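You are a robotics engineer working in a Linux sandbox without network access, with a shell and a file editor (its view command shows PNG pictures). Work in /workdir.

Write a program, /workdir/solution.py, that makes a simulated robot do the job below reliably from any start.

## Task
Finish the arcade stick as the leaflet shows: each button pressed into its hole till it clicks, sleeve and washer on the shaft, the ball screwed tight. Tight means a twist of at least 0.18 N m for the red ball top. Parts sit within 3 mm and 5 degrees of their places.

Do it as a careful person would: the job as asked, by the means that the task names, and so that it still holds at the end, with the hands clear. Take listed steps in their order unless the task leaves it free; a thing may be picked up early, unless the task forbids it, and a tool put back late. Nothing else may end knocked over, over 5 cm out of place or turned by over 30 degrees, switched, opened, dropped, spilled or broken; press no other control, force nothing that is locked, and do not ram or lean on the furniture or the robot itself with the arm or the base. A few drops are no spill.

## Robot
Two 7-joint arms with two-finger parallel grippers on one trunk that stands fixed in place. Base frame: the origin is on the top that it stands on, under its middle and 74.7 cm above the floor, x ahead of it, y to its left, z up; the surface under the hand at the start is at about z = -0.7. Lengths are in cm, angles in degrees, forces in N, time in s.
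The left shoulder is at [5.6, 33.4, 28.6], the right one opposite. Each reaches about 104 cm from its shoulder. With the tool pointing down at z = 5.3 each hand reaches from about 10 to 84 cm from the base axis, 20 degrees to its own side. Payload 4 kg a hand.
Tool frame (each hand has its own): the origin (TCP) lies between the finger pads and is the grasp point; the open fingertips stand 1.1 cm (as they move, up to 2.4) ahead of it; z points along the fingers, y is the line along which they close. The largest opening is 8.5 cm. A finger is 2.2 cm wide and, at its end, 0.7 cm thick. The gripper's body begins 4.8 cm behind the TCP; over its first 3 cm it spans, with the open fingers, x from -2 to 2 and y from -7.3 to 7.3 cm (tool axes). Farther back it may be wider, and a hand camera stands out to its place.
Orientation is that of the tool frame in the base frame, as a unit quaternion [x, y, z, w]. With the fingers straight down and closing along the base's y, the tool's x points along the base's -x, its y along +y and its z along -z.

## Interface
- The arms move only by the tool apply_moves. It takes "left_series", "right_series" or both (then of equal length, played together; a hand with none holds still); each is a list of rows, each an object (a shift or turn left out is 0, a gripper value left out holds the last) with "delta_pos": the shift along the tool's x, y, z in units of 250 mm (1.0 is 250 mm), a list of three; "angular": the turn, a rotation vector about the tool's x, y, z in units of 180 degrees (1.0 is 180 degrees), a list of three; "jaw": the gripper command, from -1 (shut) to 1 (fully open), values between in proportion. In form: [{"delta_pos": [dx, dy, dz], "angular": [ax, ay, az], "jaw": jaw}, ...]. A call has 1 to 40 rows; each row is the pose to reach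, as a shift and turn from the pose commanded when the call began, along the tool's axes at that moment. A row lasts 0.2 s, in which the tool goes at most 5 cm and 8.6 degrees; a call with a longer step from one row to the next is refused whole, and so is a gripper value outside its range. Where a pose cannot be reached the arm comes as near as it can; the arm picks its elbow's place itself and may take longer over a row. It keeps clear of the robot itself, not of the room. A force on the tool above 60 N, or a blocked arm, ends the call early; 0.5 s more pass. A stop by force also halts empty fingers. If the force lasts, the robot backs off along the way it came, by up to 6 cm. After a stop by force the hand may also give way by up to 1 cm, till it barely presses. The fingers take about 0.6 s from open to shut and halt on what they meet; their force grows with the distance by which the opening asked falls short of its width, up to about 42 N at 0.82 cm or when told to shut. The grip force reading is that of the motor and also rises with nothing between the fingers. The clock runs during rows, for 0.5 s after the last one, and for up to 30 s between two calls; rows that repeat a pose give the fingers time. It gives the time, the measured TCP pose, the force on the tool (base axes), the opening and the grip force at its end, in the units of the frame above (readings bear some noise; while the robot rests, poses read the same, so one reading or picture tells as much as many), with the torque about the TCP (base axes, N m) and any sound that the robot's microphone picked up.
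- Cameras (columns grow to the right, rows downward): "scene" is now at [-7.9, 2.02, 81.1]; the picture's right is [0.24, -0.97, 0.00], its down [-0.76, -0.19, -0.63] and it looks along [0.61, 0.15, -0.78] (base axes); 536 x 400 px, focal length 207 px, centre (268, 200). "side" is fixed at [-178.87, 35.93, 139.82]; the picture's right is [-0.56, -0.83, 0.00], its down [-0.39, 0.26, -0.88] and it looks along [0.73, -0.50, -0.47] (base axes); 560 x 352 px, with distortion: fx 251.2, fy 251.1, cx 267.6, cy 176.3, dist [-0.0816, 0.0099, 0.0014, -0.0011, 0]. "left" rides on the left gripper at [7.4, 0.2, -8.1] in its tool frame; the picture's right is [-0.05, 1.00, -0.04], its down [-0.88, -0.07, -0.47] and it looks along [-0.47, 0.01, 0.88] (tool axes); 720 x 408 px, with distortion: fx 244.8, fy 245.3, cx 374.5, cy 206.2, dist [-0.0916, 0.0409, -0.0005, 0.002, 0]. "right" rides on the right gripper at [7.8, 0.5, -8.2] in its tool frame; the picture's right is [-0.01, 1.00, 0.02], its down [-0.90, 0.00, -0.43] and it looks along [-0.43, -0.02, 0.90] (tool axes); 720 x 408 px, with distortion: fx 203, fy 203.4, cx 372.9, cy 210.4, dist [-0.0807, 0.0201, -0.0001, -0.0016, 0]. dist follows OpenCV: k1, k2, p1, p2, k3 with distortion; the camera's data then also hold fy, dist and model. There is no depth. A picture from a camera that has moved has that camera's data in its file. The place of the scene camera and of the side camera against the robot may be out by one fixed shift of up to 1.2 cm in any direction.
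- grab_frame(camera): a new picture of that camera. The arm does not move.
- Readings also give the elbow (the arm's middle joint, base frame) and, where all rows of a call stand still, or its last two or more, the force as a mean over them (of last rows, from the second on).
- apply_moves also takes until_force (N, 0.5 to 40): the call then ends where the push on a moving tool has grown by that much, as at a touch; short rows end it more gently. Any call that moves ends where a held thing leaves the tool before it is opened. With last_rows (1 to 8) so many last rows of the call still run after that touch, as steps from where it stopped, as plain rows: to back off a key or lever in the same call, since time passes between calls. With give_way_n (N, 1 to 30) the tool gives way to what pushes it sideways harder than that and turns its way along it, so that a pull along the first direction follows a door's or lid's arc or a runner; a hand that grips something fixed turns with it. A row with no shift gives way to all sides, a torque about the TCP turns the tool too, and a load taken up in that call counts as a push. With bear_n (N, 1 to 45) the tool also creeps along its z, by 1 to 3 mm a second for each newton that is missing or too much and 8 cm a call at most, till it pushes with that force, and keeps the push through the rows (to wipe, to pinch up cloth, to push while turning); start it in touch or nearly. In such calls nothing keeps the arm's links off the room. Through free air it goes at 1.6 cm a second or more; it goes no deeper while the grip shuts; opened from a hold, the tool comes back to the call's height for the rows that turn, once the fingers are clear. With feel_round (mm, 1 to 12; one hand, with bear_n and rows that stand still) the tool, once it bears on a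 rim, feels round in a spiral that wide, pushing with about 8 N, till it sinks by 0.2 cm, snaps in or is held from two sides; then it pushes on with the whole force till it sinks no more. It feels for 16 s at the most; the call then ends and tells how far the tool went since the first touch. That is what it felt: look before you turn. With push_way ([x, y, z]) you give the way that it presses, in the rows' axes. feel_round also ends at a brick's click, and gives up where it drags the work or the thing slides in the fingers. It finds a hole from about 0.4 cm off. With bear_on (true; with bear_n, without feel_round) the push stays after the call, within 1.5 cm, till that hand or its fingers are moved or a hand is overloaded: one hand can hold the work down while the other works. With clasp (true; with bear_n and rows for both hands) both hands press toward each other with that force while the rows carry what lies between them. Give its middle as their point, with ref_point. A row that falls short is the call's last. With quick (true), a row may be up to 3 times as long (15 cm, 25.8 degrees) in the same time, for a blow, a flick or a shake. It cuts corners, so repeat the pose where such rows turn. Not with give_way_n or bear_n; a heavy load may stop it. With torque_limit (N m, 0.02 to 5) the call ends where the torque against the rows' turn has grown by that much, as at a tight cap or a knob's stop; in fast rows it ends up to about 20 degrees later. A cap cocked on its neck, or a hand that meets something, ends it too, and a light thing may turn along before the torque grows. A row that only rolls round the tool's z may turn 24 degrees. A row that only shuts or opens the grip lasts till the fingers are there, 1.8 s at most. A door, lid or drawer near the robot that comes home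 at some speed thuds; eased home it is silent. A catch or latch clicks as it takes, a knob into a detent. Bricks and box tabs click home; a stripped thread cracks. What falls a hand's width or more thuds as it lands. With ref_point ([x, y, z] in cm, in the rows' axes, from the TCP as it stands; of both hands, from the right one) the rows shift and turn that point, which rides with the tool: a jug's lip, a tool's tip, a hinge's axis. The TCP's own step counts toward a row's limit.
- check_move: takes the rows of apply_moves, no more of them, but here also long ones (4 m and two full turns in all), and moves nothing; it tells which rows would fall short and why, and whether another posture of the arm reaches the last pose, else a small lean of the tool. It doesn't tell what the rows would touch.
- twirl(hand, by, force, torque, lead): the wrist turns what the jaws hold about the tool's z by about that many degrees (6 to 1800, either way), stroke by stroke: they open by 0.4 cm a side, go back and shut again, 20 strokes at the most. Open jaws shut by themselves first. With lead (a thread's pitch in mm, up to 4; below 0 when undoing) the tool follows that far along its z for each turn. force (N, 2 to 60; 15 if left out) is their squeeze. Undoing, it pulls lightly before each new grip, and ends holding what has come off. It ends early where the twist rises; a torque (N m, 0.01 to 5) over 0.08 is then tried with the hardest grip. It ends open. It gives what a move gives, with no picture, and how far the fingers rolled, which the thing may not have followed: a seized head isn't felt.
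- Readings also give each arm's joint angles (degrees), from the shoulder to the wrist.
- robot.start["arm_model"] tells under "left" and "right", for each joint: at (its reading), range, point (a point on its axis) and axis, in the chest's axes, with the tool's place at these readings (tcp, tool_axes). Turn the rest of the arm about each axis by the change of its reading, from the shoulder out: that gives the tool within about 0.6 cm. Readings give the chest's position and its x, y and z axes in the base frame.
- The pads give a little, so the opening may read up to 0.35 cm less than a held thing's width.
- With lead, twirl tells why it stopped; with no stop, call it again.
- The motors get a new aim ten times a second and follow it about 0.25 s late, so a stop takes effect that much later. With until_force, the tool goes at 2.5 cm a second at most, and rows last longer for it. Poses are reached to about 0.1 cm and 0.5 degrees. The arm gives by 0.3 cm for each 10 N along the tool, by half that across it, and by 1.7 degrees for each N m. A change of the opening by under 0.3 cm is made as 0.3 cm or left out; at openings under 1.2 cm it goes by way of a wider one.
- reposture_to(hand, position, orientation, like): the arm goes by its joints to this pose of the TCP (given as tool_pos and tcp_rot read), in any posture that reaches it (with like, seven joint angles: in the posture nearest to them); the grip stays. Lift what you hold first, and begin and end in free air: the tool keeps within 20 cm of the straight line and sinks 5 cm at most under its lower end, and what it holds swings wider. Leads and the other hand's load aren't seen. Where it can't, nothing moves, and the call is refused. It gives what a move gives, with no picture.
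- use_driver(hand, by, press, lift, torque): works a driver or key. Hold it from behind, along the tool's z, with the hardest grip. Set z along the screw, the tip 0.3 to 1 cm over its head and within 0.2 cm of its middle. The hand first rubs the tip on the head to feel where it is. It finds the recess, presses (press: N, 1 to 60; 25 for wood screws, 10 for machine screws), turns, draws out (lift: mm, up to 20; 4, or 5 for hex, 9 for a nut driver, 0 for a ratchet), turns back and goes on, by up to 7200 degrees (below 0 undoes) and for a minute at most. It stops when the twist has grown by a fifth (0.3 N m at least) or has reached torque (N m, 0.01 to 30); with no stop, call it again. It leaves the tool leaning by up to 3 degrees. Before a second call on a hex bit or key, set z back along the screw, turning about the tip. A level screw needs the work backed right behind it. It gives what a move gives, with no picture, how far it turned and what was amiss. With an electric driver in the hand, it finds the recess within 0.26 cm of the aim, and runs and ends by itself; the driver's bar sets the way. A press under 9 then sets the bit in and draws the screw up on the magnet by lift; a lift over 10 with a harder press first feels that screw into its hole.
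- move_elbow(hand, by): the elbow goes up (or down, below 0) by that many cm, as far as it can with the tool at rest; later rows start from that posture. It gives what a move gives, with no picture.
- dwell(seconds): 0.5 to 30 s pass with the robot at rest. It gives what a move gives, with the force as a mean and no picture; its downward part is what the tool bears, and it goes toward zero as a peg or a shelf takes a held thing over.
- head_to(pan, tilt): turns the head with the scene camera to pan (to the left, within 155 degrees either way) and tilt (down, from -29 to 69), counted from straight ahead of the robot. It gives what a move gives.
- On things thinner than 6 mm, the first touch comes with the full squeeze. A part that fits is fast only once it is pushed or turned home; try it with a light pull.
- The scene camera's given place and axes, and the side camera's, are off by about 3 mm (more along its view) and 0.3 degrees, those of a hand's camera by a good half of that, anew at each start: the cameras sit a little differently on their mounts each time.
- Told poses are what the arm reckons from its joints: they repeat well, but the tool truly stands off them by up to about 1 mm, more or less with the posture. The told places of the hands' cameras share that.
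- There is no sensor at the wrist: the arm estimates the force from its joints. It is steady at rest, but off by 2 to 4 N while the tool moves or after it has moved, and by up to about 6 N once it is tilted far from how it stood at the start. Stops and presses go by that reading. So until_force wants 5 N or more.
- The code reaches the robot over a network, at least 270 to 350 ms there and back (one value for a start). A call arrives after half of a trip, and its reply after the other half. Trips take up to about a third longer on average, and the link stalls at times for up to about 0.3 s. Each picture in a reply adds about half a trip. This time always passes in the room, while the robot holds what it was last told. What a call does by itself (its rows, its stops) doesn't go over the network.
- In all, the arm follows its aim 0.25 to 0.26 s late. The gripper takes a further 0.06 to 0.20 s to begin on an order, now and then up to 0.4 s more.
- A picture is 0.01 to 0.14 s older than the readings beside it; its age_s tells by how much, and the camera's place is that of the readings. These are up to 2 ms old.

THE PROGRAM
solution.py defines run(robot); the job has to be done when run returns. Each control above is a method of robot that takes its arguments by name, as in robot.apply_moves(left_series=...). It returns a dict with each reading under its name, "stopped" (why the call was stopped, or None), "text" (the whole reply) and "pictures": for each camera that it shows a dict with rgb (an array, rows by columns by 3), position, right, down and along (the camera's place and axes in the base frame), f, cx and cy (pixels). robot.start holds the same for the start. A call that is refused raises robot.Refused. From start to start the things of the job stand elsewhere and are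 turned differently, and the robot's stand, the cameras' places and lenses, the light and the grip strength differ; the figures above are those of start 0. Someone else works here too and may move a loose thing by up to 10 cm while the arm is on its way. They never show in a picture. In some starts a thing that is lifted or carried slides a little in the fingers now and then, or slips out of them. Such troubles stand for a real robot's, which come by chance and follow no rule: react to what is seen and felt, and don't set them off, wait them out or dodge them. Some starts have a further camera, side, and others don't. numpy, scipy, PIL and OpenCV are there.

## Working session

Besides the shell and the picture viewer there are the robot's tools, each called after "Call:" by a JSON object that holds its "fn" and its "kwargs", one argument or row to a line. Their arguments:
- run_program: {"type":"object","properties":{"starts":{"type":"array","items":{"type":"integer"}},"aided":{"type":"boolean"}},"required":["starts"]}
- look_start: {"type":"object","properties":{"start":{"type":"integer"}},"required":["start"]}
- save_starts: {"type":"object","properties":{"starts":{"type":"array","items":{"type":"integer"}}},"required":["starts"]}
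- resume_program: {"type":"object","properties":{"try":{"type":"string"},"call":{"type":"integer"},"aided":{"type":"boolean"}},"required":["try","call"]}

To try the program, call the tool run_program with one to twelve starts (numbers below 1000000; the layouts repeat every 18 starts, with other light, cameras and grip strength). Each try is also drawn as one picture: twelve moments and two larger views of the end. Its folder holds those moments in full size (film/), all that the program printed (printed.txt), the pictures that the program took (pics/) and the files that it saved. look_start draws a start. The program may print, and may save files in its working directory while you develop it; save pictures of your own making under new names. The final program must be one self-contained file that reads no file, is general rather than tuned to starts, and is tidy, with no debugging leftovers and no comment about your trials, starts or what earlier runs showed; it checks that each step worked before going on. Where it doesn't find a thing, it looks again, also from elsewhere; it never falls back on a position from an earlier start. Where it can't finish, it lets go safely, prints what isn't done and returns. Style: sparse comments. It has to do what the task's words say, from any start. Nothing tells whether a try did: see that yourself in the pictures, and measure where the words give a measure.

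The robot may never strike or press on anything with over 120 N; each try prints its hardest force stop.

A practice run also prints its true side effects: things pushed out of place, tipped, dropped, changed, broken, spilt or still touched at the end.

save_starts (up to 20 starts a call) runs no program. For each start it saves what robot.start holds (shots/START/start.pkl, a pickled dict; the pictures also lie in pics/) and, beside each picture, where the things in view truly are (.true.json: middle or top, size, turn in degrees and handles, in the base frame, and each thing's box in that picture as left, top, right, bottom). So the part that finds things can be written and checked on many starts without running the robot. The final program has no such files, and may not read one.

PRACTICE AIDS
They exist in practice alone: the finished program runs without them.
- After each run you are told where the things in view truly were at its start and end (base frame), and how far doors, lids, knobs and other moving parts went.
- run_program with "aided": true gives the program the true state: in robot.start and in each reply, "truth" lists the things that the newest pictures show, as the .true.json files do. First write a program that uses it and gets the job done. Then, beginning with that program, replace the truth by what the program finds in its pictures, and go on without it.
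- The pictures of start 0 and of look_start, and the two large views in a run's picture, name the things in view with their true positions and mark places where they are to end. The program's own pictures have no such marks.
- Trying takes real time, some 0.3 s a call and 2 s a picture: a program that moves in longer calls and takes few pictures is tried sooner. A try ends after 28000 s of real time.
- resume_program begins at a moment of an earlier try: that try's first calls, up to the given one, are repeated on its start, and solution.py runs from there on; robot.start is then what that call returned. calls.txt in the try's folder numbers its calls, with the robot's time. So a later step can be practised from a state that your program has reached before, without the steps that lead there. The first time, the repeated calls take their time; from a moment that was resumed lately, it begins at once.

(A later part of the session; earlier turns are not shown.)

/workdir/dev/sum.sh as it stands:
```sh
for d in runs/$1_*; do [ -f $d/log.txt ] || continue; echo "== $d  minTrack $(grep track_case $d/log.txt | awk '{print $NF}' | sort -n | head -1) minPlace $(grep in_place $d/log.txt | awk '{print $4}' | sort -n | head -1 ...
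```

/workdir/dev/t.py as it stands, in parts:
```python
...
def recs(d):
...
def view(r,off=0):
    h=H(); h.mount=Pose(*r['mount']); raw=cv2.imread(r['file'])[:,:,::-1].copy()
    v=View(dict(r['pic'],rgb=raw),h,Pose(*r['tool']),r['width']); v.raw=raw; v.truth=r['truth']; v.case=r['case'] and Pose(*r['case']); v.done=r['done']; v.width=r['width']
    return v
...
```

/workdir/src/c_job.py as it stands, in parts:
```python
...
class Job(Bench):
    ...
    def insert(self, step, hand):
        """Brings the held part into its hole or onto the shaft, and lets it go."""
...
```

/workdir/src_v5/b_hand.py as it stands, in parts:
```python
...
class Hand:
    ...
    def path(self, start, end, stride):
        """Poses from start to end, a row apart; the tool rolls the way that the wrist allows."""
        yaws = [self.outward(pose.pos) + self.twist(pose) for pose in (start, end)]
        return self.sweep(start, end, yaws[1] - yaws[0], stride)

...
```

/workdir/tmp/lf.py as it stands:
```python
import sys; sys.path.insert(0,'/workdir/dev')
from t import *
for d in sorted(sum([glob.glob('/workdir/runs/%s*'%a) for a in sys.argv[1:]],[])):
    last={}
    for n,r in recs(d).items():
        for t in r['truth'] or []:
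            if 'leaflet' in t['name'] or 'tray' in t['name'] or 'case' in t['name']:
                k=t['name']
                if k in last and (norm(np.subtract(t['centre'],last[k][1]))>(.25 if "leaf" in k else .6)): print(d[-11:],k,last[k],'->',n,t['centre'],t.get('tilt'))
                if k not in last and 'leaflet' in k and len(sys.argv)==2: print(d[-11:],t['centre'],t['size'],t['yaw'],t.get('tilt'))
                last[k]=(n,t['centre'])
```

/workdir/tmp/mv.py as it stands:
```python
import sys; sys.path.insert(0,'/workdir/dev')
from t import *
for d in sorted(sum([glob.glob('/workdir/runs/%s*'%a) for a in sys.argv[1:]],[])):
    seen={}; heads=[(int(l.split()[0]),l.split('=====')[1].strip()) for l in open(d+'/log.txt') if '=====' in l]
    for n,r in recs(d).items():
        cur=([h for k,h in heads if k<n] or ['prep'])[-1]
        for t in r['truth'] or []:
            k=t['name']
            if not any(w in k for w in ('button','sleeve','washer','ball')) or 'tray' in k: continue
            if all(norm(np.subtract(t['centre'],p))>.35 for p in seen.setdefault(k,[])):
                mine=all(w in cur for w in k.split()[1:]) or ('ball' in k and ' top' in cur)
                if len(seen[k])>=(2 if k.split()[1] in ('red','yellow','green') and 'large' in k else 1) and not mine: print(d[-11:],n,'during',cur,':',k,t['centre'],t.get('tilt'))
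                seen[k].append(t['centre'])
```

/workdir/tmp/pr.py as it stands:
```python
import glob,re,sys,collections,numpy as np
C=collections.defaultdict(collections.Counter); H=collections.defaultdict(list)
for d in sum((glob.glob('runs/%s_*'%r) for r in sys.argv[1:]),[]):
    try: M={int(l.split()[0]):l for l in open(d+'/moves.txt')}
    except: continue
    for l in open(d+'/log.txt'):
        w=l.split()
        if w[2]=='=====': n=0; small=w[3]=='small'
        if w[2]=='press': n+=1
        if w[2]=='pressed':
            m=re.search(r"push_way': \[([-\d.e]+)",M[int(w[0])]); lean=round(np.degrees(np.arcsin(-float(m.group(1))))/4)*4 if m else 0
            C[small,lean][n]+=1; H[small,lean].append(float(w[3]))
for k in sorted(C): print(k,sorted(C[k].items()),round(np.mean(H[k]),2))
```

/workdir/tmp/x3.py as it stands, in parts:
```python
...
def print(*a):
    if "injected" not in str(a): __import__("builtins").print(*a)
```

Call:
{"fn": "run_program", "kwargs": {
  "starts": [180004,180017,64,360010,360013,360014,360000,360005,360008,360015,360009,360002],
  "aided": true
}}

```text
start 180004: the program ran to its end; ended at 980 s after 392 calls; force stops 0; side effects: none; picture: runs/034_start180004/film.png
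truly, at the start (base frame, cm): arcade stick case middle [54.5, -7.9, 4.1], turned -123.0 degrees; shaft sleeve middle [70.7, -31.6, 1.9], turned 163.0 degrees; dust washer middle [74.1, -24.3, 1.1], turned -57.0 degrees; large red button middle [31.2, -4.4, 1.8], turned -77.0 degrees; large yellow button middle [27.7, 8.8, 1.8], turned 146.0 degrees; large green button middle [34.2, 13.2, 1.8], turned -101.0 degrees; large blue button middle [25.2, 3.1, 1.8], turned 166.0 degrees; large white button middle [37.9, 8.5, 1.8], turned 66.0 degrees; large red button middle [33.6, 2.1, 1.8], turned 156.0 degrees; large yellow button middle [48.6, 17.7, 1.3], turned 173.0 degrees; large green button middle [37.8, 18.0, 1.8], turned 119.0 degrees; small orange button middle [73.0, -14.4, 1.8], turned 33.0 degrees; small purple button middle [67.3, -17.9, 1.8], turned 79.0 degrees; small white button middle [65.4, -24.3, 1.8], turned -69.0 degrees; red ball top middle [76.2, -17.6, 1.8], turned 2.0 degrees; button tray middle [34.1, 7.7, 0.2], turned 140.0 degrees
truly, at the end (base frame, cm): arcade stick case middle [54.5, -7.9, 4.1], turned -123.0 degrees; shaft sleeve middle [58.0, 0.8, 5.9], turned -114.0 degrees; dust washer middle [58.0, 0.8, 4.3], turned -30.0 degrees; large red button middle [49.9, -8.2, 3.9], turned 8.0 degrees; large yellow button middle [47.7, -11.6, 3.9], turned -156.0 degrees; large green button middle [45.0, -14.6, 3.9], turned -57.0 degrees; large blue button middle [48.6, -17.0, 3.9], turned 114.0 degrees; large white button middle [50.9, -4.1, 3.9], turned 61.0 degrees; large red button middle [54.5, -6.5, 3.9], turned 165.0 degrees; large yellow button middle [53.5, -10.6, 3.9], turned 46.0 degrees; large green button middle [51.3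, -13.9, 3.9], turned 26.0 degrees; small orange button middle [58.3, -13.7, 3.9], turned 81.0 degrees; small purple button middle [56.1, -17.1, 3.9], turned 139.0 degrees; small white button middle [54.0, -20.5, 3.9], turned -53.0 degrees; red ball top middle [58.0, 0.8, 9.2], turned 8.0 degrees; arcade stick leaflet middle [33.8, -30.8, 12.9], turned 147.0 degrees
done 14 sim 979 real 1272 cpu 79 MB 187

start 180017: the program ran to its end; ended at 972 s after 388 calls; force stops 0; side effects: none; picture: runs/034_start180017/film.png
truly, at the start (base frame, cm): arcade stick case middle [45.0, -0.9, 4.0], turned 135.0 degrees; shaft sleeve middle [61.4, -27.8, 1.8], turned 91.0 degrees; dust washer middle [67.7, -23.5, 1.1], turned -38.0 degrees; large red button middle [26.7, 19.9, 1.8], turned -126.0 degrees; large yellow button middle [25.6, 12.5, 1.8], turned 179.0 degrees; large green button middle [15.1, 12.3, 1.8], turned 145.0 degrees; large blue button middle [40.5, 25.4, 1.3], turned -74.0 degrees; large white button middle [31.4, 18.3, 1.8], turned 34.0 degrees; large red button middle [20.8, 8.6, 1.8], turned -140.0 degrees; large yellow button middle [28.9, 24.2, 1.8], turned 95.0 degrees; large green button middle [21.3, 18.0, 1.8], turned -32.0 degrees; small orange button middle [67.5, -10.8, 1.8], turned -172.0 degrees; small purple button middle [57.8, -23.6, 1.8], turned 138.0 degrees; small white button middle [60.9, -21.1, 1.8], turned 1.0 degrees; red ball top middle [70.2, -18.6, 1.8], turned 150.0 degrees; stick parts tray middle [65.0, -21.4, 0.5], turned 145.0 degrees
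truly, at the end (base frame, cm): arcade stick case middle [44.8, -1.1, 4.0], turned 134.0 degrees; shaft sleeve middle [52.5, -6.5, 5.8], turned 127.0 degrees; dust washer middle [52.5, -6.5, 4.3], turned -27.0 degrees; large red button middle [45.6, 3.4, 3.8], turned 175.0 degrees; large yellow button middle [42.5, 0.5, 3.8], turned 115.0 degrees; large green button middle [40.4, 9.6, 3.8], turned 74.0 degrees; large blue button middle [37.3, 6.6, 3.8], turned -165.0 degrees; large white button middle [49.3, 1.5, 3.8], turned 77.0 degrees; large red button middle [46.2, -1.4, 3.8], turned -177.0 degrees; large yellow button middle [42.8, 6.3, 3.8], turned 32.0 degrees; large green button middle [39.7, 3.3, 3.8], turned -69.0 degrees; small orange button middle [38.3, -3.6, 3.8], turned -149.0 degrees; small purple button middle [35.5, -0.7, 3.8], turned -124.0 degrees; small white button middle [32.7, 2.2, 3.8], turned 92.0 degrees; red ball top middle [52.5, -6.5, 9.2], turned 146.0 degrees; teal t-shirt middle [72.8, -52.5, 4.0], its own corners (two of the hem, then the upper outer ends) [[78.7, -45.2, -0.1], [73.4, -54.5, -0.2], [69.1, -37.7, 0.8], [81.8, -51.7, -0.3]], the middle of its top edge [62.8, -58.2, 0.1], 12% lying open
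done 14 sim 972 real 1296 cpu 79 MB 184

start 64: the program ran to its end; ended at 984 s after 394 calls; force stops 0; side effects: none; picture: runs/034_start64/film.png
truly, at the start (base frame, cm): arcade stick case middle [56.0, -4.2, 3.4], turned -123.0 degrees; shaft sleeve middle [68.9, -35.6, 1.2], turned 138.0 degrees; dust washer middle [77.1, -29.6, 0.5], turned 136.0 degrees; large red button middle [45.2, 22.1, 1.2], turned -150.0 degrees; large yellow button middle [26.2, 12.3, 1.2], turned 142.0 degrees; large green button middle [33.8, 18.8, 1.2], turned -44.0 degrees; large blue button middle [37.0, 10.5, 1.2], turned 40.0 degrees; large white button middle [30.9, 14.3, 1.2], turned 176.0 degrees; large red button middle [32.1, 6.8, 1.2], turned -1.0 degrees; large yellow button middle [40.5, 27.1, 1.2], turned 36.0 degrees; large green button middle [37.5, 15.9, 1.2], turned -175.0 degrees; small orange button middle [67.4, -27.9, 1.2], turned 164.0 degrees; small purple button middle [77.5, -16.9, 1.2], turned -142.0 degrees; small white button middle [72.3, -23.4, 1.2], turned -23.0 degrees; red ball top middle [80.8, -24.3, 1.2], turned 161.0 degrees; arcade stick leaflet middle [29.0, -26.2, 12.3], turned 134.0 degrees
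truly, at the end (base frame, cm): arcade stick case middle [56.0, -4.2, 3.4], turned -123.0 degrees; shaft sleeve middle [59.5, 4.5, 5.2], turned 133.0 degrees; dust washer middle [59.4, 4.5, 3.7], turned -178.0 degrees; large red button middle [51.4, -4.6, 3.2], turned 97.0 degrees; large yellow button middle [49.2, -7.9, 3.2], turned -157.0 degrees; large green button middle [46.6, -11.0, 3.2], turned 3.0 degrees; large blue button middle [50.2, -13.3, 3.2], turned -26.0 degrees; large white button middle [52.4, -0.4, 3.2], turned 130.0 degrees; large red button middle [56.0, -2.8, 3.2], turned 8.0 degrees; large yellow button middle [55.0, -6.9, 3.2], turned -88.0 degrees; large green button middle [52.9, -10.3, 3.2], turned 136.0 degrees; small orange button middle [59.9, -10.0, 3.2], turned -140.0 degrees; small purple button middle [57.7, -13.4, 3.2], turned -132.0 degrees; small white button middle [55.6, -16.8, 3.2], turned 42.0 degrees; red ball top middle [59.5, 4.5, 8.6], turned -167.0 degrees; arcade stick leaflet middle [29.0, -26.2, 12.3], turned 134.0 degrees
done 14 sim 984 real 1286 cpu 80 MB 186

start 360010: the program ran to its end; ended at 967 s after 396 calls; force stops 0; side effects: none; picture: runs/034_start360010/film.png
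truly, at the start (base frame, cm): arcade stick case middle [56.0, -4.2, 3.4], turned -123.0 degrees; shaft sleeve middle [68.9, -35.6, 1.2], turned 138.0 degrees; dust washer middle [77.1, -29.6, 0.5], turned 136.0 degrees; large red button middle [45.2, 22.1, 1.2], turned -150.0 degrees; large yellow button middle [26.2, 12.3, 1.2], turned 142.0 degrees; large green button middle [33.8, 18.8, 1.2], turned -44.0 degrees; large blue button middle [37.0, 10.5, 1.2], turned 40.0 degrees; large white button middle [30.9, 14.3, 1.2], turned 176.0 degrees; large red button middle [32.1, 6.8, 1.2], turned -1.0 degrees; large yellow button middle [40.5, 27.1, 1.2], turned 36.0 degrees; large green button middle [37.5, 15.9, 1.2], turned -175.0 degrees; small orange button middle [67.4, -27.9, 1.2], turned 164.0 degrees; small purple button middle [77.5, -16.9, 1.2], turned -142.0 degrees; small white button middle [72.3, -23.4, 1.2], turned -23.0 degrees; red ball top middle [80.8, -24.3, 1.2], turned 161.0 degrees; button tray middle [34.9, 15.9, -0.4], turned 140.0 degrees
truly, at the end (base frame, cm): arcade stick case middle [56.0, -4.2, 3.4], turned -123.0 degrees; shaft sleeve middle [59.5, 4.5, 5.2], turned 171.0 degrees; dust washer middle [59.4, 4.5, 3.7], turned -177.0 degrees; large red button middle [51.4, -4.6, 3.2], turned 92.0 degrees; large yellow button middle [55.0, -6.9, 3.2], turned -165.0 degrees; large green button middle [52.8, -10.3, 3.2], turned -69.0 degrees; large blue button middle [50.2, -13.3, 3.2], turned -24.0 degrees; large white button middle [52.4, -0.4, 3.2], turned 180.0 degrees; large red button middle [56.0, -2.8, 3.2], turned 9.0 degrees; large yellow button middle [49.2, -7.9, 3.2], turned 4.0 degrees; large green button middle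 [46.6, -11.0, 3.2], turned -139.0 degrees; small orange button middle [59.9, -10.0, 3.2], turned -147.0 degrees; small purple button middle [57.7, -13.4, 3.2], turned -144.0 degrees; small white button middle [55.6, -16.8, 3.2], turned 41.0 degrees; red ball top middle [59.4, 4.5, 8.6], turned -162.0 degrees; arcade stick leaflet middle [29.0, -26.2, 12.3], turned 134.0 degrees
done 14 sim 966 real 1286 cpu 80 MB 184

start 360013: the program ran to its end; ended at 1021 s after 405 calls; force stops 0; side effects: none; picture: runs/034_start360013/film.png
truly, at the start (base frame, cm): arcade stick case middle [46.9, -8.2, 4.0], turned -41.0 degrees; shaft sleeve middle [65.5, -33.7, 1.8], turned -4.0 degrees; dust washer middle [68.8, -30.2, 1.1], turned -51.0 degrees; large red button middle [28.5, 9.6, 1.8], turned -74.0 degrees; large yellow button middle [31.0, 14.0, 1.8], turned 45.0 degrees; large green button middle [19.8, 11.5, 1.8], turned 28.0 degrees; large blue button middle [39.3, 17.1, 1.8], turned -179.0 degrees; large white button middle [24.9, 15.0, 1.8], turned 173.0 degrees; large red button middle [34.7, 22.2, 1.8], turned 18.0 degrees; large yellow button middle [27.1, 20.2, 1.8], turned -65.0 degrees; large green button middle [23.3, 5.5, 1.8], turned -166.0 degrees; small orange button middle [58.4, -32.1, 1.8], turned 53.0 degrees; small purple button middle [61.9, -26.1, 1.8], turned 90.0 degrees; small white button middle [66.9, -21.0, 1.8], turned -138.0 degrees; red ball top middle [72.4, -26.7, 1.8], turned -70.0 degrees; arcade stick leaflet middle [26.3, -25.1, 12.9], turned 138.0 degrees
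truly, at the end (base frame, cm): arcade stick case middle [46.9, -8.2, 4.0], turned -41.0 degrees; shaft sleeve middle [38.8, -3.5, 5.8], turned 10.0 degrees; dust washer middle [38.8, -3.6, 4.3], turned -14.0 degrees; large red button middle [45.5, -8.0, 3.8], turned -42.0 degrees; large yellow button middle [49.4, -9.6, 3.8], turned 53.0 degrees; large green button middle [52.2, -18.6, 3.8], turned 47.0 degrees; large blue button middle [55.0, -15.4, 3.8], turned 33.0 degrees; large white button middle [42.6, -11.3, 3.8], turned 127.0 degrees; large red button middle [46.6, -12.9, 3.8], turned 51.0 degrees; large yellow button middle [49.6, -15.5, 3.8], turned 170.0 degrees; large green button middle [52.4, -12.3, 3.8], turned -150.0 degrees; small orange button middle [53.2, -5.3, 3.8], turned 59.0 degrees; small purple button middle [56.2, -7.9, 3.8], turned 92.0 degrees; small white button middle [59.2, -10.6, 3.8], turned -139.0 degrees; red ball top middle [38.8, -3.5, 9.1], turned -51.0 degrees; teal t-shirt middle [72.6, -59.2, 4.0], its own corners (two of the hem, then the upper outer ends) [[79.0, -52.3, -0.1], [73.1, -61.2, -0.2], [70.0, -44.2, 0.8], [81.7, -59.0, -0.3]], the middle of its top edge [62.3, -64.1, 0.1], 12% lying open
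done 14 sim 1021 real 1346 cpu 84 MB 185

start 360014: the program ran to its end; ended at 987 s after 401 calls; force stops 0; side effects: none; picture: runs/034_start360014/film.png
truly, at the start (base frame, cm): arcade stick case middle [50.3, -6.1, 3.6], turned -45.0 degrees; shaft sleeve middle [66.5, -31.2, 1.3], turned 33.0 degrees; dust washer middle [73.4, -27.1, 0.6], turned -57.0 degrees; large red button middle [29.4, 16.4, 1.3], turned 45.0 degrees; large yellow button middle [35.5, 18.9, 1.3], turned -173.0 degrees; large green button middle [24.5, 10.9, 1.3], turned 167.0 degrees; large blue button middle [47.4, 23.2, 0.8], turned 120.0 degrees; large white button middle [33.9, 7.1, 1.3], turned -19.0 degrees; large red button middle [37.3, 11.3, 1.3], turned -10.0 degrees; large yellow button middle [28.3, 4.1, 1.3], turned -9.0 degrees; large green button middle [40.7, 20.6, 1.3], turned 37.0 degrees; small orange button middle [60.3, -26.2, 1.3], turned 3.0 degrees; small purple button middle [74.0, -18.7, 1.3], turned 80.0 degrees; small white button middle [69.0, -18.3, 1.3], turned 6.0 degrees; red ball top middle [78.0, -23.8, 1.3], turned 115.0 degrees; arcade stick leaflet middle [30.9, -23.9, 12.4], turned 130.0 degrees
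truly, at the end (base frame, cm): arcade stick case middle [50.3, -6.1, 3.6], turned -45.0 degrees; shaft sleeve middle [42.6, -0.8, 5.3], turned 117.0 degrees; dust washer middle [42.6, -0.9, 3.8], turned -6.0 degrees; large red button middle [49.6, -10.7, 3.3], turned 111.0 degrees; large yellow button middle [52.7, -7.7, 3.3], turned 171.0 degrees; large green button middle [55.5, -10.6, 3.3], turned 171.0 degrees; large blue button middle [57.9, -13.8, 3.3], turned 63.0 degrees; large white button middle [45.8, -8.9, 3.3], turned -78.0 degrees; large red button middle [48.9, -5.9, 3.3], turned -52.0 degrees; large yellow button middle [52.4, -13.6, 3.3], turned 57.0 degrees; large green button middle [54.8, -16.9, 3.3], turned -11.0 degrees; small orange button middle [56.8, -3.6, 3.3], turned 85.0 degrees; small purple button middle [59.6, -6.5, 3.3], turned 60.0 degrees; small white button middle [62.4, -9.3, 3.3], turned -41.0 degrees; red ball top middle [42.6, -0.9, 8.7], turned -178.0 degrees
done 14 sim 987 real 1335 cpu 83 MB 184

start 360000: the program ran to its end; ended at 934 s after 388 calls; force stops 0; side effects: none; picture: runs/034_start360000/film.png
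truly, at the start (base frame, cm): arcade stick case middle [55.6, -3.3, 3.7], turned 135.0 degrees; shaft sleeve middle [67.6, -29.2, 1.5], turned 140.0 degrees; dust washer middle [75.3, -26.8, 0.7], turned 137.0 degrees; large red button middle [31.1, 17.8, 1.4], turned -13.0 degrees; large yellow button middle [24.7, 11.3, 1.4], turned 139.0 degrees; large green button middle [36.6, 19.8, 1.4], turned -110.0 degrees; large blue button middle [39.0, 28.5, 1.4], turned 162.0 degrees; large white button middle [39.6, 16.3, 1.4], turned -2.0 degrees; large red button middle [31.3, 6.9, 1.4], turned -4.0 degrees; large yellow button middle [36.8, 10.9, 1.4], turned -4.0 degrees; large green button middle [43.8, 19.8, 1.4], turned -151.0 degrees; small orange button middle [77.1, -15.6, 1.4], turned 78.0 degrees; small purple button middle [64.4, -21.9, 1.4], turned -38.0 degrees; small white button middle [72.3, -19.6, 1.4], turned -65.0 degrees; red ball top middle [81.0, -24.0, 1.5], turned -43.0 degrees; arcade stick leaflet middle [33.4, -26.5, 12.5], turned 149.0 degrees
truly, at the end (base frame, cm): arcade stick case middle [55.5, -3.4, 3.7], turned 134.0 degrees; shaft sleeve middle [63.2, -8.8, 5.5], turned -143.0 degrees; dust washer middle [63.2, -8.8, 3.9], turned -169.0 degrees; large red button middle [56.2, 1.2, 3.5], turned 25.0 degrees; large yellow button middle [53.4, 4.0, 3.5], turned 109.0 degrees; large green button middle [50.4, 1.0, 3.5], turned -123.0 degrees; large blue button middle [48.0, 4.3, 3.5], turned 89.0 degrees; large white button middle [60.0, -0.7, 3.5], turned 98.0 degrees; large red button middle [56.9, -3.7, 3.5], turned 5.0 degrees; large yellow button middle [53.2, -1.8, 3.5], turned -2.0 degrees; large green button middle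 [51.1, 7.3, 3.5], turned 140.0 degrees; small orange button middle [49.0, -5.9, 3.5], turned 145.0 degrees; small purple button middle [46.2, -3.0, 3.5], turned -69.0 degrees; small white button middle [43.4, -0.2, 3.5], turned -50.0 degrees; red ball top middle [63.2, -8.8, 8.8], turned 24.0 degrees; arcade stick leaflet middle [33.4, -26.5, 12.5], turned 149.0 degrees
done 14 sim 934 real 1262 cpu 80 MB 183

start 360005: the program ran to its end; ended at 1008 s after 396 calls; force stops 0; side effects: none; picture: runs/034_start360005/film.png
truly, at the start (base frame, cm): arcade stick case middle [54.5, -1.8, 4.1], turned -34.0 degrees; shaft sleeve middle [70.4, -32.9, 1.9], turned -98.0 degrees; dust washer middle [76.0, -24.9, 1.1], turned -38.0 degrees; large red button middle [24.9, 7.6, 1.9], turned -3.0 degrees; large yellow button middle [37.7, 12.0, 1.9], turned 128.0 degrees; large green button middle [27.1, 12.3, 1.9], turned -146.0 degrees; large blue button middle [42.5, 26.7, 1.4], turned 120.0 degrees; large white button middle [37.1, 21.1, 1.9], turned -16.0 degrees; large red button middle [28.7, 4.1, 1.9], turned 5.0 degrees; large yellow button middle [30.6, 19.1, 1.9], turned -65.0 degrees; large green button middle [34.1, 6.8, 1.9], turned 52.0 degrees; small orange button middle [68.4, -21.5, 1.9], turned -174.0 degrees; small purple button middle [63.4, -26.5, 1.9], turned -10.0 degrees; small white button middle [74.8, -12.4, 1.9], turned -24.0 degrees; red ball top middle [80.7, -20.5, 1.9], turned -139.0 degrees; button tray middle [33.0, 13.5, 0.2], turned 139.0 degrees
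truly, at the end (base frame, cm): arcade stick case middle [54.5, -1.8, 4.1], turned -34.0 degrees; shaft sleeve middle [45.9, 1.8, 5.9], turned -112.0 degrees; dust washer middle [45.9, 1.7, 4.3], turned 2.0 degrees; large red button middle [54.8, -6.5, 3.9], turned 85.0 degrees; large yellow button middle [57.2, -2.9, 3.9], turned 131.0 degrees; large green button middle [61.1, -11.4, 3.9], turned -140.0 degrees; large blue button middle [63.5, -7.8, 3.9], turned 134.0 degrees; large white button middle [50.7, -5.4, 3.9], turned -84.0 degrees; large red button middle [53.1, -1.8, 3.9], turned 47.0 degrees; large yellow button middle [58.1, -8.7, 3.9], turned -106.0 degrees; large green button middle [60.5, -5.1, 3.9], turned 62.0 degrees; small orange button middle [60.4, 1.9, 3.9], turned -120.0 degrees; small purple button middle [63.7, -0.3, 3.9], turned -75.0 degrees; small white button middle [67.1, -2.5, 3.9], turned -75.0 degrees; red ball top middle [45.9, 1.8, 9.2], turned -65.0 degrees; arcade stick leaflet middle [34.1, -24.7, 13.0], turned 143.0 degrees
done 14 sim 1008 real 1306 cpu 80 MB 185

start 360008: the program ran to its end; ended at 977 s after 396 calls; force stops 0; side effects: none; picture: runs/034_start360008/film.png
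truly, at the start (base frame, cm): arcade stick case middle [56.1, 3.5, 3.5], turned 140.0 degrees; shaft sleeve middle [71.7, -26.7, 1.3], turned -98.0 degrees; dust washer middle [76.6, -23.4, 0.5], turned -39.0 degrees; large red button middle [36.2, 23.9, 1.3], turned -18.0 degrees; large yellow button middle [33.3, 6.2, 1.3], turned 78.0 degrees; large green button middle [38.6, 18.5, 1.3], turned -151.0 degrees; large blue button middle [30.2, 20.8, 1.3], turned -29.0 degrees; large white button middle [37.5, 12.5, 1.3], turned 126.0 degrees; large red button middle [21.8, 5.4, 1.3], turned 56.0 degrees; large yellow button middle [29.5, 2.9, 1.3], turned -147.0 degrees; large green button middle [27.6, 12.9, 1.3], turned 36.0 degrees; small orange button middle [72.4, -19.5, 1.3], turned 10.0 degrees; small purple button middle [66.6, -23.0, 1.3], turned 78.0 degrees; small white button middle [77.6, -10.8, 1.3], turned -104.0 degrees; red ball top middle [81.8, -20.6, 1.3], turned 164.0 degrees; button tray middle [31.3, 13.3, -0.4], turned 143.0 degrees
truly, at the end (base frame, cm): arcade stick case middle [56.1, 3.5, 3.5], turned 140.0 degrees; shaft sleeve middle [64.3, -1.0, 5.3], turned -75.0 degrees; dust washer middle [64.4, -1.1, 3.7], turned -45.0 degrees; large red button middle [56.4, 8.2, 3.3], turned -59.0 degrees; large yellow button middle [53.6, 4.9, 3.3], turned 48.0 degrees; large green button middle [50.6, 7.5, 3.3], turned -167.0 degrees; large blue button middle [47.9, 10.5, 3.3], turned -31.0 degrees; large white button middle [60.4, 6.7, 3.3], turned -165.0 degrees; large red button middle [57.6, 3.4, 3.3], turned 158.0 degrees; large yellow button middle [53.4, 10.8, 3.3], turned 172.0 degrees; large green button middle [50.7, 13.8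, 3.3], turned -10.0 degrees; small orange button middle [49.9, 0.5, 3.3], turned 35.0 degrees; small purple button middle [46.8, 3.1, 3.3], turned 61.0 degrees; small white button middle [43.8, 5.7, 3.3], turned -52.0 degrees; red ball top middle [64.3, -1.0, 8.6], turned -134.0 degrees; arcade stick leaflet middle [32.8, -25.7, 12.4], turned 131.0 degrees
done 14 sim 977 real 1297 cpu 78 MB 186

start 360015: the program ran to its end; ended at 983 s after 394 calls; force stops 0; side effects: none; picture: runs/034_start360015/film.png
truly, at the start (base frame, cm): arcade stick case middle [51.4, -2.3, 3.5], turned 51.0 degrees; shaft sleeve middle [61.2, -28.0, 1.3], turned 66.0 degrees; dust washer middle [69.3, -24.7, 0.6], turned -55.0 degrees; large red button middle [29.1, 11.6, 1.3], turned 34.0 degrees; large yellow button middle [31.1, 18.3, 1.3], turned -13.0 degrees; large green button middle [31.7, 25.0, 1.3], turned 159.0 degrees; large blue button middle [45.7, 18.8, 0.8], turned 113.0 degrees; large white button middle [19.0, 9.1, 1.3], turned 28.0 degrees; large red button middle [24.7, 6.6, 1.3], turned -110.0 degrees; large yellow button middle [24.7, 21.5, 1.3], turned 68.0 degrees; large green button middle [22.7, 16.0, 1.3], turned -50.0 degrees; small orange button middle [70.5, -14.9, 1.3], turned 41.0 degrees; small purple button middle [63.5, -20.0, 1.3], turned 96.0 degrees; small white button middle [60.1, -23.1, 1.3], turned -119.0 degrees; red ball top middle [75.1, -21.4, 1.3], turned 131.0 degrees; arcade stick leaflet middle [27.8, -24.9, 12.4], turned 131.0 degrees
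truly, at the end (base frame, cm): arcade stick case middle [51.4, -2.3, 3.5], turned 51.0 degrees; shaft sleeve middle [47.1, -10.6, 5.3], turned 146.0 degrees; dust washer middle [47.0, -10.6, 3.8], turned -14.0 degrees; large red button middle [51.3, -3.7, 3.3], turned 40.0 degrees; large yellow button middle [52.7, 0.3, 3.3], turned -31.0 degrees; large green button middle [61.5, 3.4, 3.3], turned 152.0 degrees; large blue button middle [58.2, 6.1, 3.3], turned 155.0 degrees; large white button middle [54.6, -6.4, 3.3], turned -50.0 degrees; large red button middle [56.0, -2.4, 3.3], turned -132.0 degrees; large yellow button middle [58.5, 0.7, 3.3], turned -58.0 degrees; large green button middle [55.2, 3.4, 3.3], turned -88.0 degrees; small orange button middle [48.2, 3.9, 3.3], turned 67.0 degrees; small purple button middle [50.7, 7.0, 3.3], turned 144.0 degrees; small white button middle [53.2, 10.1, 3.3], turned -85.0 degrees; red ball top middle [47.1, -10.6, 8.7], turned -143.0 degrees
done 14 sim 983 real 1318 cpu 80 MB 183

start 360009: the program ran to its end; ended at 951 s after 399 calls; force stops 0; side effects: none; picture: runs/034_start360009/film.png
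truly, at the start (base frame, cm): arcade stick case middle [48.6, 9.4, 3.6], turned 141.0 degrees; shaft sleeve middle [59.5, -24.2, 1.4], turned -99.0 degrees; dust washer middle [67.2, -18.2, 0.6], turned 152.0 degrees; large red button middle [19.4, 22.4, 1.3], turned -10.0 degrees; large yellow button middle [12.6, 19.0, 1.3], turned -77.0 degrees; large green button middle [33.3, 24.4, 1.3], turned 24.0 degrees; large blue button middle [26.8, 33.5, 1.3], turned -145.0 degrees; large white button middle [24.6, 27.1, 1.3], turned 41.0 degrees; large red button middle [17.2, 13.8, 1.3], turned 139.0 degrees; large yellow button middle [27.8, 19.7, 1.3], turned 166.0 degrees; large green button middle [24.1, 17.0, 1.3], turned -79.0 degrees; small orange button middle [55.0, -15.7, 1.3], turned -28.0 degrees; small purple button middle [70.2, -10.5, 1.3], turned 27.0 degrees; small white button middle [62.4, -13.9, 1.3], turned 49.0 degrees; red ball top middle [73.8, -16.3, 1.3], turned 31.0 degrees; arcade stick leaflet middle [22.9, -19.3, 12.4], turned 134.0 degrees
truly, at the end (base frame, cm): arcade stick case middle [48.5, 9.3, 3.6], turned 141.0 degrees; shaft sleeve middle [56.8, 4.9, 5.4], turned -46.0 degrees; dust washer middle [56.8, 4.8, 3.8], turned -152.0 degrees; large red button middle [48.7, 13.9, 3.3], turned -71.0 degrees; large yellow button middle [45.6, 16.5, 3.3], turned -76.0 degrees; large green button middle [42.9, 19.5, 3.3], turned -26.0 degrees; large blue button middle [40.2, 16.1, 3.3], turned -171.0 degrees; large white button middle [52.7, 12.5, 3.3], turned 10.0 degrees; large red button middle [50.0, 9.2, 3.3], turned 124.0 degrees; large yellow button middle [46.0, 10.6, 3.3], turned 119.0 degrees; large green button middle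 [42.9, 13.1, 3.3], turned -80.0 degrees; small orange button middle [42.3, 6.1, 3.3], turned -12.0 degrees; small purple button middle [39.2, 8.6, 3.3], turned 120.0 degrees; small white button middle [36.1, 11.2, 3.3], turned 146.0 degrees; red ball top middle [56.8, 4.9, 8.7], turned 112.0 degrees
done 14 sim 951 real 1252 cpu 81 MB 186

start 360002: the program ran to its end; ended at 1025 s after 413 calls; force stops 0; side effects: none; picture: runs/034_start360002/film.png
truly, at the start (base frame, cm): arcade stick case middle [56.9, -10.5, 4.0], turned 132.0 degrees; shaft sleeve middle [64.2, -41.0, 1.8], turned 44.0 degrees; dust washer middle [72.1, -37.1, 1.0], turned 88.0 degrees; large red button middle [31.6, 11.1, 1.7], turned 113.0 degrees; large yellow button middle [30.2, 2.6, 1.7], turned 93.0 degrees; large green button middle [26.1, 5.6, 1.7], turned -89.0 degrees; large blue button middle [42.4, 20.2, 1.7], turned -12.0 degrees; large white button middle [41.7, 7.9, 1.7], turned 61.0 degrees; large red button middle [35.5, 4.9, 1.7], turned 98.0 degrees; large yellow button middle [35.3, 16.4, 1.7], turned -136.0 degrees; large green button middle [45.3, 11.3, 1.7], turned -83.0 degrees; small orange button middle [74.7, -28.1, 1.7], turned -155.0 degrees; small purple button middle [67.4, -32.8, 1.7], turned -106.0 degrees; small white button middle [63.7, -34.2, 1.7], turned 40.0 degrees; red ball top middle [77.1, -33.6, 1.7], turned 139.0 degrees; button tray middle [35.8, 9.7, 0.1], turned 123.0 degrees
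truly, at the end (base frame, cm): arcade stick case middle [56.7, -10.7, 4.0], turned 131.0 degrees; shaft sleeve middle [64.1, -16.5, 5.8], turned 33.0 degrees; dust washer middle [64.1, -16.4, 4.2], turned 119.0 degrees; large red button middle [57.7, -6.2, 3.8], turned 162.0 degrees; large yellow button middle [54.5, -9.0, 3.8], turned 104.0 degrees; large green button middle [51.8, -6.0, 3.8], turned -143.0 degrees; large blue button middle [49.7, -2.6, 3.8], turned -76.0 degrees; large white button middle [61.4, -8.3, 3.8], turned -10.0 degrees; large red button middle [58.1, -11.1, 3.8], turned 83.0 degrees; large yellow button middle [55.1, -3.2, 3.8], turned 157.0 degrees; large green button middle [52.9, 0.3, 3.8], turned -151.0 degrees; small orange button middle [50.1, -12.8, 3.8], turned -135.0 degrees; small purple button middle [47.5, -9.8, 3.8], turned -128.0 degrees; small white button middle [44.8, -6.8, 3.8], turned 48.0 degrees; red ball top middle [64.1, -16.5, 9.1], turned 153.0 degrees; arcade stick leaflet middle [28.4, -28.5, 12.8], turned 129.0 degrees
done 14 sim 1025 real 1369 cpu 100 MB 186
```

```bash
cd /workdir && bash dev/sum.sh 034; python3 tmp/pr.py 034; grep -h ' twirl ' runs/03[0234]_*/log.txt | grep -v None | awk '{print $5, $9,$10,$11,$12,$13,$14,$15,$16,$17,$18,$19,$20}' | sort -n | awk 'NR<4||NR>42'
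```

```text
== runs/034_start180004  minTrack 0.65 minPlace 0.52 minAbove 0.66 pulls 2 presses 19
== runs/034_start180017  minTrack 0.73 minPlace 0.63 minAbove 0.74 pulls 2 presses 19
== runs/034_start360000  minTrack 0.68 minPlace 0.62 minAbove 0.72 pulls 3 presses 16
== runs/034_start360002  minTrack 0.75 minPlace 0.59 minAbove 0.78 pulls 4 presses 22
115 276s above []
120 283s search [[0.76 [71.72 -31.27 0.10] 0.00]]
162 381s feel -0.21
== runs/034_start360005  minTrack 0.70 minPlace 0.63 minAbove 0.72 pulls 3 presses 21
== runs/034_start360008  minTrack 0.66 minPlace 0.68 minAbove 0.74 pulls 3 presses 22
== runs/034_start360009  minTrack 0.70 minPlace 0.58 minAbove 0.59 pulls 8 presses 20
== runs/034_start360010  minTrack 0.69 minPlace 0.57 minAbove 0.70 pulls 6 presses 18
== runs/034_start360013  minTrack 0.76 minPlace 0.55 minAbove 0.76 pulls 2 presses 21
160 358s above []
165 365s search [[0.79 [27.70 8.60 0.18] 0.00] [0.69 [27.08 20.23 0.09] 0.00]]
== runs/034_start360014  minTrack 0.69 minPlace 0.58 minAbove 0.71 pulls 5 presses 22
== runs/034_start360015  minTrack 0.76 minPlace 0.61 minAbove 0.71 pulls 3 presses 21
== runs/034_start64  minTrack 0.71 minPlace 0.66 minAbove 0.68 pulls 3 presses 20
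start180017 375 during ball top : shaft sleeve [52.5, -6.5, 5.8] 0
start180017 375 during ball top : dust washer [52.5, -6.5, 4.3] 0
start180017 375 during ball top : large white button [49.3, 1.5, 3.8] 0
start180017 375 during ball top : large red button [46.2, -1.5, 3.8] 0
start360002 400 during ball top : dust washer [64.1, -16.4, 4.2] 0
start360002 400 during ball top : large red button [58.1, -11.1, 3.8] 0
start360002 402 during ball top : shaft sleeve [64.1, -16.5, 5.8] 0
start360005 215 during upper blue button : large green button [27.3, 12.6, 1.9] 0
start360005 215 during upper blue button : large white button [37.3, 21.4, 1.9] 0
start360005 215 during upper blue button : large yellow button [30.8, 19.4, 1.9] 0
(False, -20) [(1, 1), (2, 3)] 0.03
(False, -16) [(1, 3), (2, 7)] 0.02
(False, -12) [(1, 1), (2, 1)] -0.02
(False, -8) [(2, 2)] -0.01
(False, 0) [(1, 14), (2, 48), (3, 9)] 0.01
(False, 8) [(1, 1), (2, 1)] 0.02
(False, 12) [(2, 1), (3, 1)] 0.0
(False, 16) [(2, 1)] 0.03
(False, 20) [(2, 1)] 0.02
(False, 24) [(1, 1)] 0.04
(True, 0) [(1, 11), (2, 16), (3, 2)] 0.0
(True, 8) [(1, 2), (2, 1)] 0.02
(True, 12) [(2, 1)] 0.03
(True, 20) [(1, 1), (2, 2)] 0.01
2070.00 the twist at the wrist rose to the torque asked for 
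2070.00 the twist at the wrist rose to the torque asked for 
2070.00 the twist at the wrist rose to the torque asked for 
2091.00 the twist at the wrist rose to the torque asked for 
2095.00 the twist at the wrist rose to the torque asked for 
```

```bash
cd /workdir && for d in 012_start19 020_start7 023_start12; do echo == $d; grep -B3 -A2 -m1 'left the tool' runs/$d/log.txt | sed 's/size \[[^]]*\]//; s/foot_top_z//' | cut -c1-170; tail -3 runs/$d/printed.txt | cut -c1-150; done; sed -n '/===== upper green/,/===== upper blue/p' runs/034_start360005/log.txt | sed 's/size \[[^]]*\]//; s/foot_top_z//' | cut -c1-150 | head -9
```

```text
== 012_start19
83 180s near [67.33 -26.58 0.45] [0.02 0.01 0.07] [0.81 0.81] TRUTH-est [0.07 -0.02 -0.00]  tilt 0  [0.40 3.70]
83 180s is_kind 1.62 [0.33 0.56]
87 186s held [0.04 0.00 3.91] seen [-0.00 -0.01 0.00] 0.73 TRUTH-est [0.08 -0.02 0.00]  tilt 1  [0.40 3.80]
89 192s EVENT stopped in row 16 (right hand): the held thing left the tool; the commanded pose is now the measured one  [] [47.74 -12.32 13.84]
Stopped: stopped in row 16 (right hand): the held thing left the tool; the commanded pose is now the measured one. Not done: small purple button, smal
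done 1 sim 199 real 205 cpu 12 calls 93
== 020_start7
209 2026s seek_case [45.59 -5.37 3.67] 0.59
211 2031s held [-0.01 0.00 2.30] slide 0.00 0.37 0.37 TRUTH-est [0.01 -0.04 -0.12]  tilt 0  [9.50 9.90]
211 2031s track_case [0.05 -0.02 0.00] -0.05 0.41
213 2034s EVENT stopped in row 6 (left hand): the held thing left the tool; the commanded pose is now the measured one  [] [52.17 -9.09 20.70]
213 2034s MISHAP stopped in row 6 (left hand): the held thing left the tool; the commanded pose is now the measured one
215 2036s seek_case [45.61 -5.35 3.67] 0.59
The washer: it would not go in.
Stopped: the washer could not be fitted. Not done: washer, ball top.
done 12 sim 2216 real 1951 cpu 53 MB 217
== 023_start12
519 1120s hole 0.10 [-0.42 -0.91 -0.06]
519 1120s plan_turn [right 12.82 3.50 -47.94 -119.31 [6.15 6.67 0.00 65.00 -40 105.00]]
528 1140s held [-1.74 -0.00 2.24] slide 0.00 0.48 0.48 TRUTH-est [-0.03 0.06 -0.42]  tilt 81  [-0.40 3.90]
530 1145s EVENT stopped in row 7 (right hand): the held thing left the tool; the commanded pose is now the measured one thud [] [82.60 -36.26 13.25]
530 1145s MISHAP stopped in row 7 (right hand): the held thing left the tool; the commanded pose is now the measured one
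533 1150s seek_case [54.04 -2.13 4.55] 0.94
The ball top: it is nowhere to be seen.
FAILED the ball top could not be fitted
done 2 sim 1809 real 1767 cpu 95 MB 227
182 408s ===== upper green button
182 408s candidates [[1.01 [34.16 6.76 0.22]] [0.89 [27.12 12.30 0.06]]]
182 408s plan left 0.03 twist 0.00 z [0.00 0.00 -1.00] gap 3.81 9.00 strain 0.00
185 412s above [[0.75 [34.17 6.77 0.21]]]
185 412s plan left 0.03 twist -0.00 z [0.00 0.00 -1.00] gap 3.78 1.11 strain 0.00
187 416s near [34.11 6.77 0.11] [-0.06 0.00 -0.10] [0.73 0.63] TRUTH-est [-0.01 0.03 0.14]  tilt 0  [0.20 3.50]
187 416s rivals 0.68 [[0.39 78.42]]
191 422s held [-0.02 0.01 3.18] slide 0.00 0.57 0.57 TRUTH-est [-0.07 0.04 -0.02]  tilt 0  [0.20 3.50]
195 431s held [-0.02 0.01 3.18] slide 0.00 0.53 0.53 TRUTH-est [-0.07 -0.01 -0.04]  tilt 0  [5.90 9.20]
```

```bash
cd /workdir && cat > tmp/lc.py <<'EOF'
import sys,re; sys.path.insert(0,'/workdir/dev')
from t import *
R=recs('runs/032_start180016')
for n,r in R.items():
    L=[t for t in r['truth'] if 'leaflet' in t['name']]
    if L and r['hand']=='right' and r['tool'][0][2]>30: print(n,r['tool'][0],L[0]); keep=n
print(list(R)[:24])
v=view(R[[n for n in R if R[n]['hand']=='right' and R[n]['tool'][0][2]<20][2]]); cv2.imwrite('tmp/o1.png',v.raw[:,:,::-1])
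EOF
python3 tmp/lc.py; ls runs/032_start180016 runs/032_start180016/film; ls tmp/*.py | tr '\n' ' '
```

```text
[7, 9, 11, 13, 16, 18, 21, 23, 25, 27, 33, 35, 37, 39, 42, 44, 46, 48, 54, 56, 58, 60, 62, 64]
runs/032_start180016:
calls.txt
film
film.png
log.txt
moves.txt
pics
printed.txt
solution.py
states.txt
views.pkl

runs/032_start180016/film:
00_0s.png
01_38s.png
02_65s.png
03_123s.png
04_180s.png
05_229s.png
06_327s.png
07_406s.png
08_557s.png
09_767s.png
10_879s.png
11_1018s.png
tmp/bl.py tmp/col.py tmp/e.py tmp/e1.py tmp/e2.py tmp/e3.py tmp/e4.py tmp/e5.py tmp/hc.py tmp/hc2.py tmp/hc3.py tmp/lc.py tmp/leaf.py tmp/lf.py tmp/lst.py tmp/mv.py tmp/p.py tmp/pr.py tmp/pt.py tmp/s.py tmp/sl.py tmp/t1.py tmp/t2.py tmp/t3.py tmp/t4.py tmp/t5.py tmp/t6.py tmp/t7.py tmp/t8.py tmp/u1.py tmp/u2.py tmp/u3.py tmp/u4.py tmp/u5.py tmp/unused.py tmp/v1.py tmp/v2.py tmp/v3.py tmp/v4.py tmp/v5.py tmp/v6.py tmp/v7.py tmp/v8.py tmp/v9.py tmp/x1.py tmp/x2.py tmp/x3.py tmp/x4.py tmp/x5.py tmp/x6.py tmp/xr.py tmp/z.py 
```

View /workdir/runs/032_start180016/film.png

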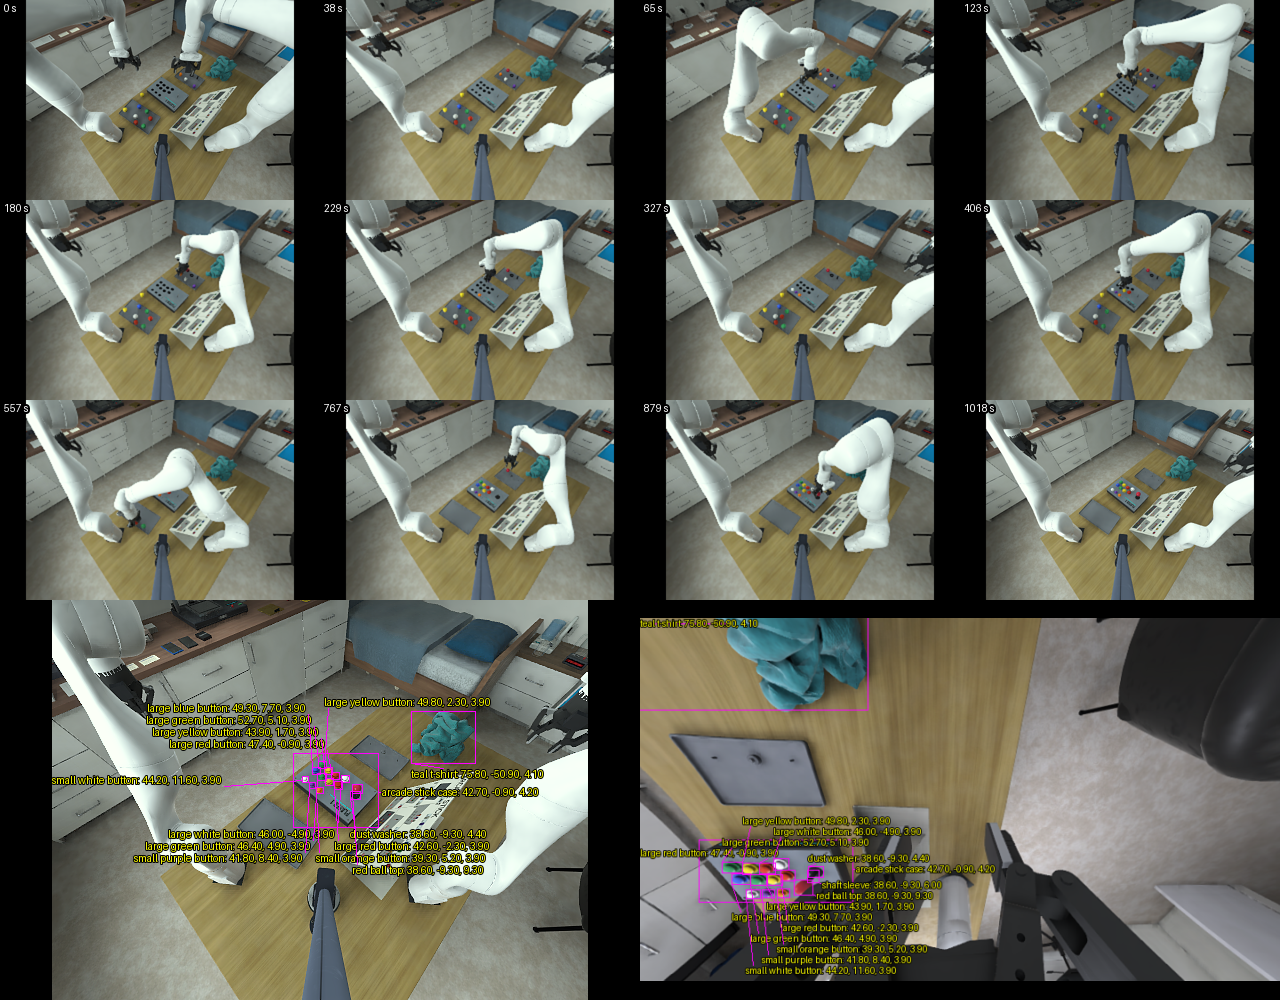

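```bash
cd /workdir && cat tmp/leaf.py | head -30; python3 - <<'EOF'
import sys; sys.path.insert(0,'/workdir/dev')
from t import *
R=recs('runs/032_start180016')
for n,r in R.items():
    L=[t for t in r['truth'] if 'leaflet' in t['name']]
    if L: print(n,r['hand'],r['tool'][0],L[0]); break
EOF
head -c 900 runs/032_start180016/calls.txt
```

```text
import sys,pickle,glob,cv2,numpy as np
sys.path.insert(0,'dev')
from cam import *; from mont import mont
ims=[]
for d in sorted(glob.glob('runs/009_*')):
    S=pickle.load(open(d+'/shots.pkl','rb'))
    L=[t for s in S for t in s['truth'] if 'leaflet' in t['name']][0]
    c=np.array(L['centre']); a=np.radians(L['yaw']); u=np.array([np.cos(a),np.sin(a),0]); n=np.array([np.sin(a),-np.cos(a),0])
    sz=L['size']
    b=c+n*19.3/2-[0,0,26.5/2]; v=-n*19.3+[0,0,26.5]; v/=np.linalg.norm(v)
    X,Y=np.meshgrid(np.arange(-2,21,.04),np.arange(13,0,-.04))
    P=b+X[...,None]*u+Y[...,None]*v
    im=Cam(S[13]['pic']).sample(P); cv2.putText(im,d[9:],(5,20),0,.7,(255,0,0),2)
    ims.append(im)
print(L)
mont(ims,3,'tmp/a.png')
21 left [43.47 -1.01 18.02] {'name': 'arcade stick leaflet', 'centre': [23.5, -24.8, 13.0], 'size': [42.0, 19.3, 26.5], 'yaw': 141.0, 'tilt': 0, 'foot_top_z': [-0.2, 26.3]}
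1 5.3 s apply_moves
2 6.9 s reposture_to
3 11.8 s apply_moves
4 12.9 s reposture_to
5 17.6 s apply_moves
6 20.0 s apply_moves
7 20.5 s grab_frame
8 23.3 s apply_moves
9 23.8 s grab_frame
10 28.4 s apply_moves
11 28.8 s grab_frame
12 31.7 s apply_moves
13 32.1 s grab_frame
14 37.6 s apply_moves
15 41.8 s apply_moves
16 42.2 s grab_frame
17 45.1 s apply_moves
18 45.5 s grab_frame
19 51.8 s apply_moves
20 58.3 s apply_moves
21 58.7 s grab_frame
22 65.0 s apply_moves
23 65.4 s grab_frame
24 69.4 s apply_moves
25 69.8 s grab_frame
26 72.5 s apply_moves
27 73.0 s grab_frame
28 77.0 s apply_moves
29 78.8 s apply_moves
30 79.9 s apply_moves
31 81.4 s apply_moves
32 84.5 s apply_moves
33 84.8 s grab_frame
34 87.4 s apply_moves
35 87.8 s grab_frame
36 96.1 s apply_moves
37 96.5 s grab_frame
38 99.0 s apply_moves
39 99.3 s grab_frame
40 110.0 s apply_moves
41 115.3 s apply_moves
42 115.7 s grab_fra
```

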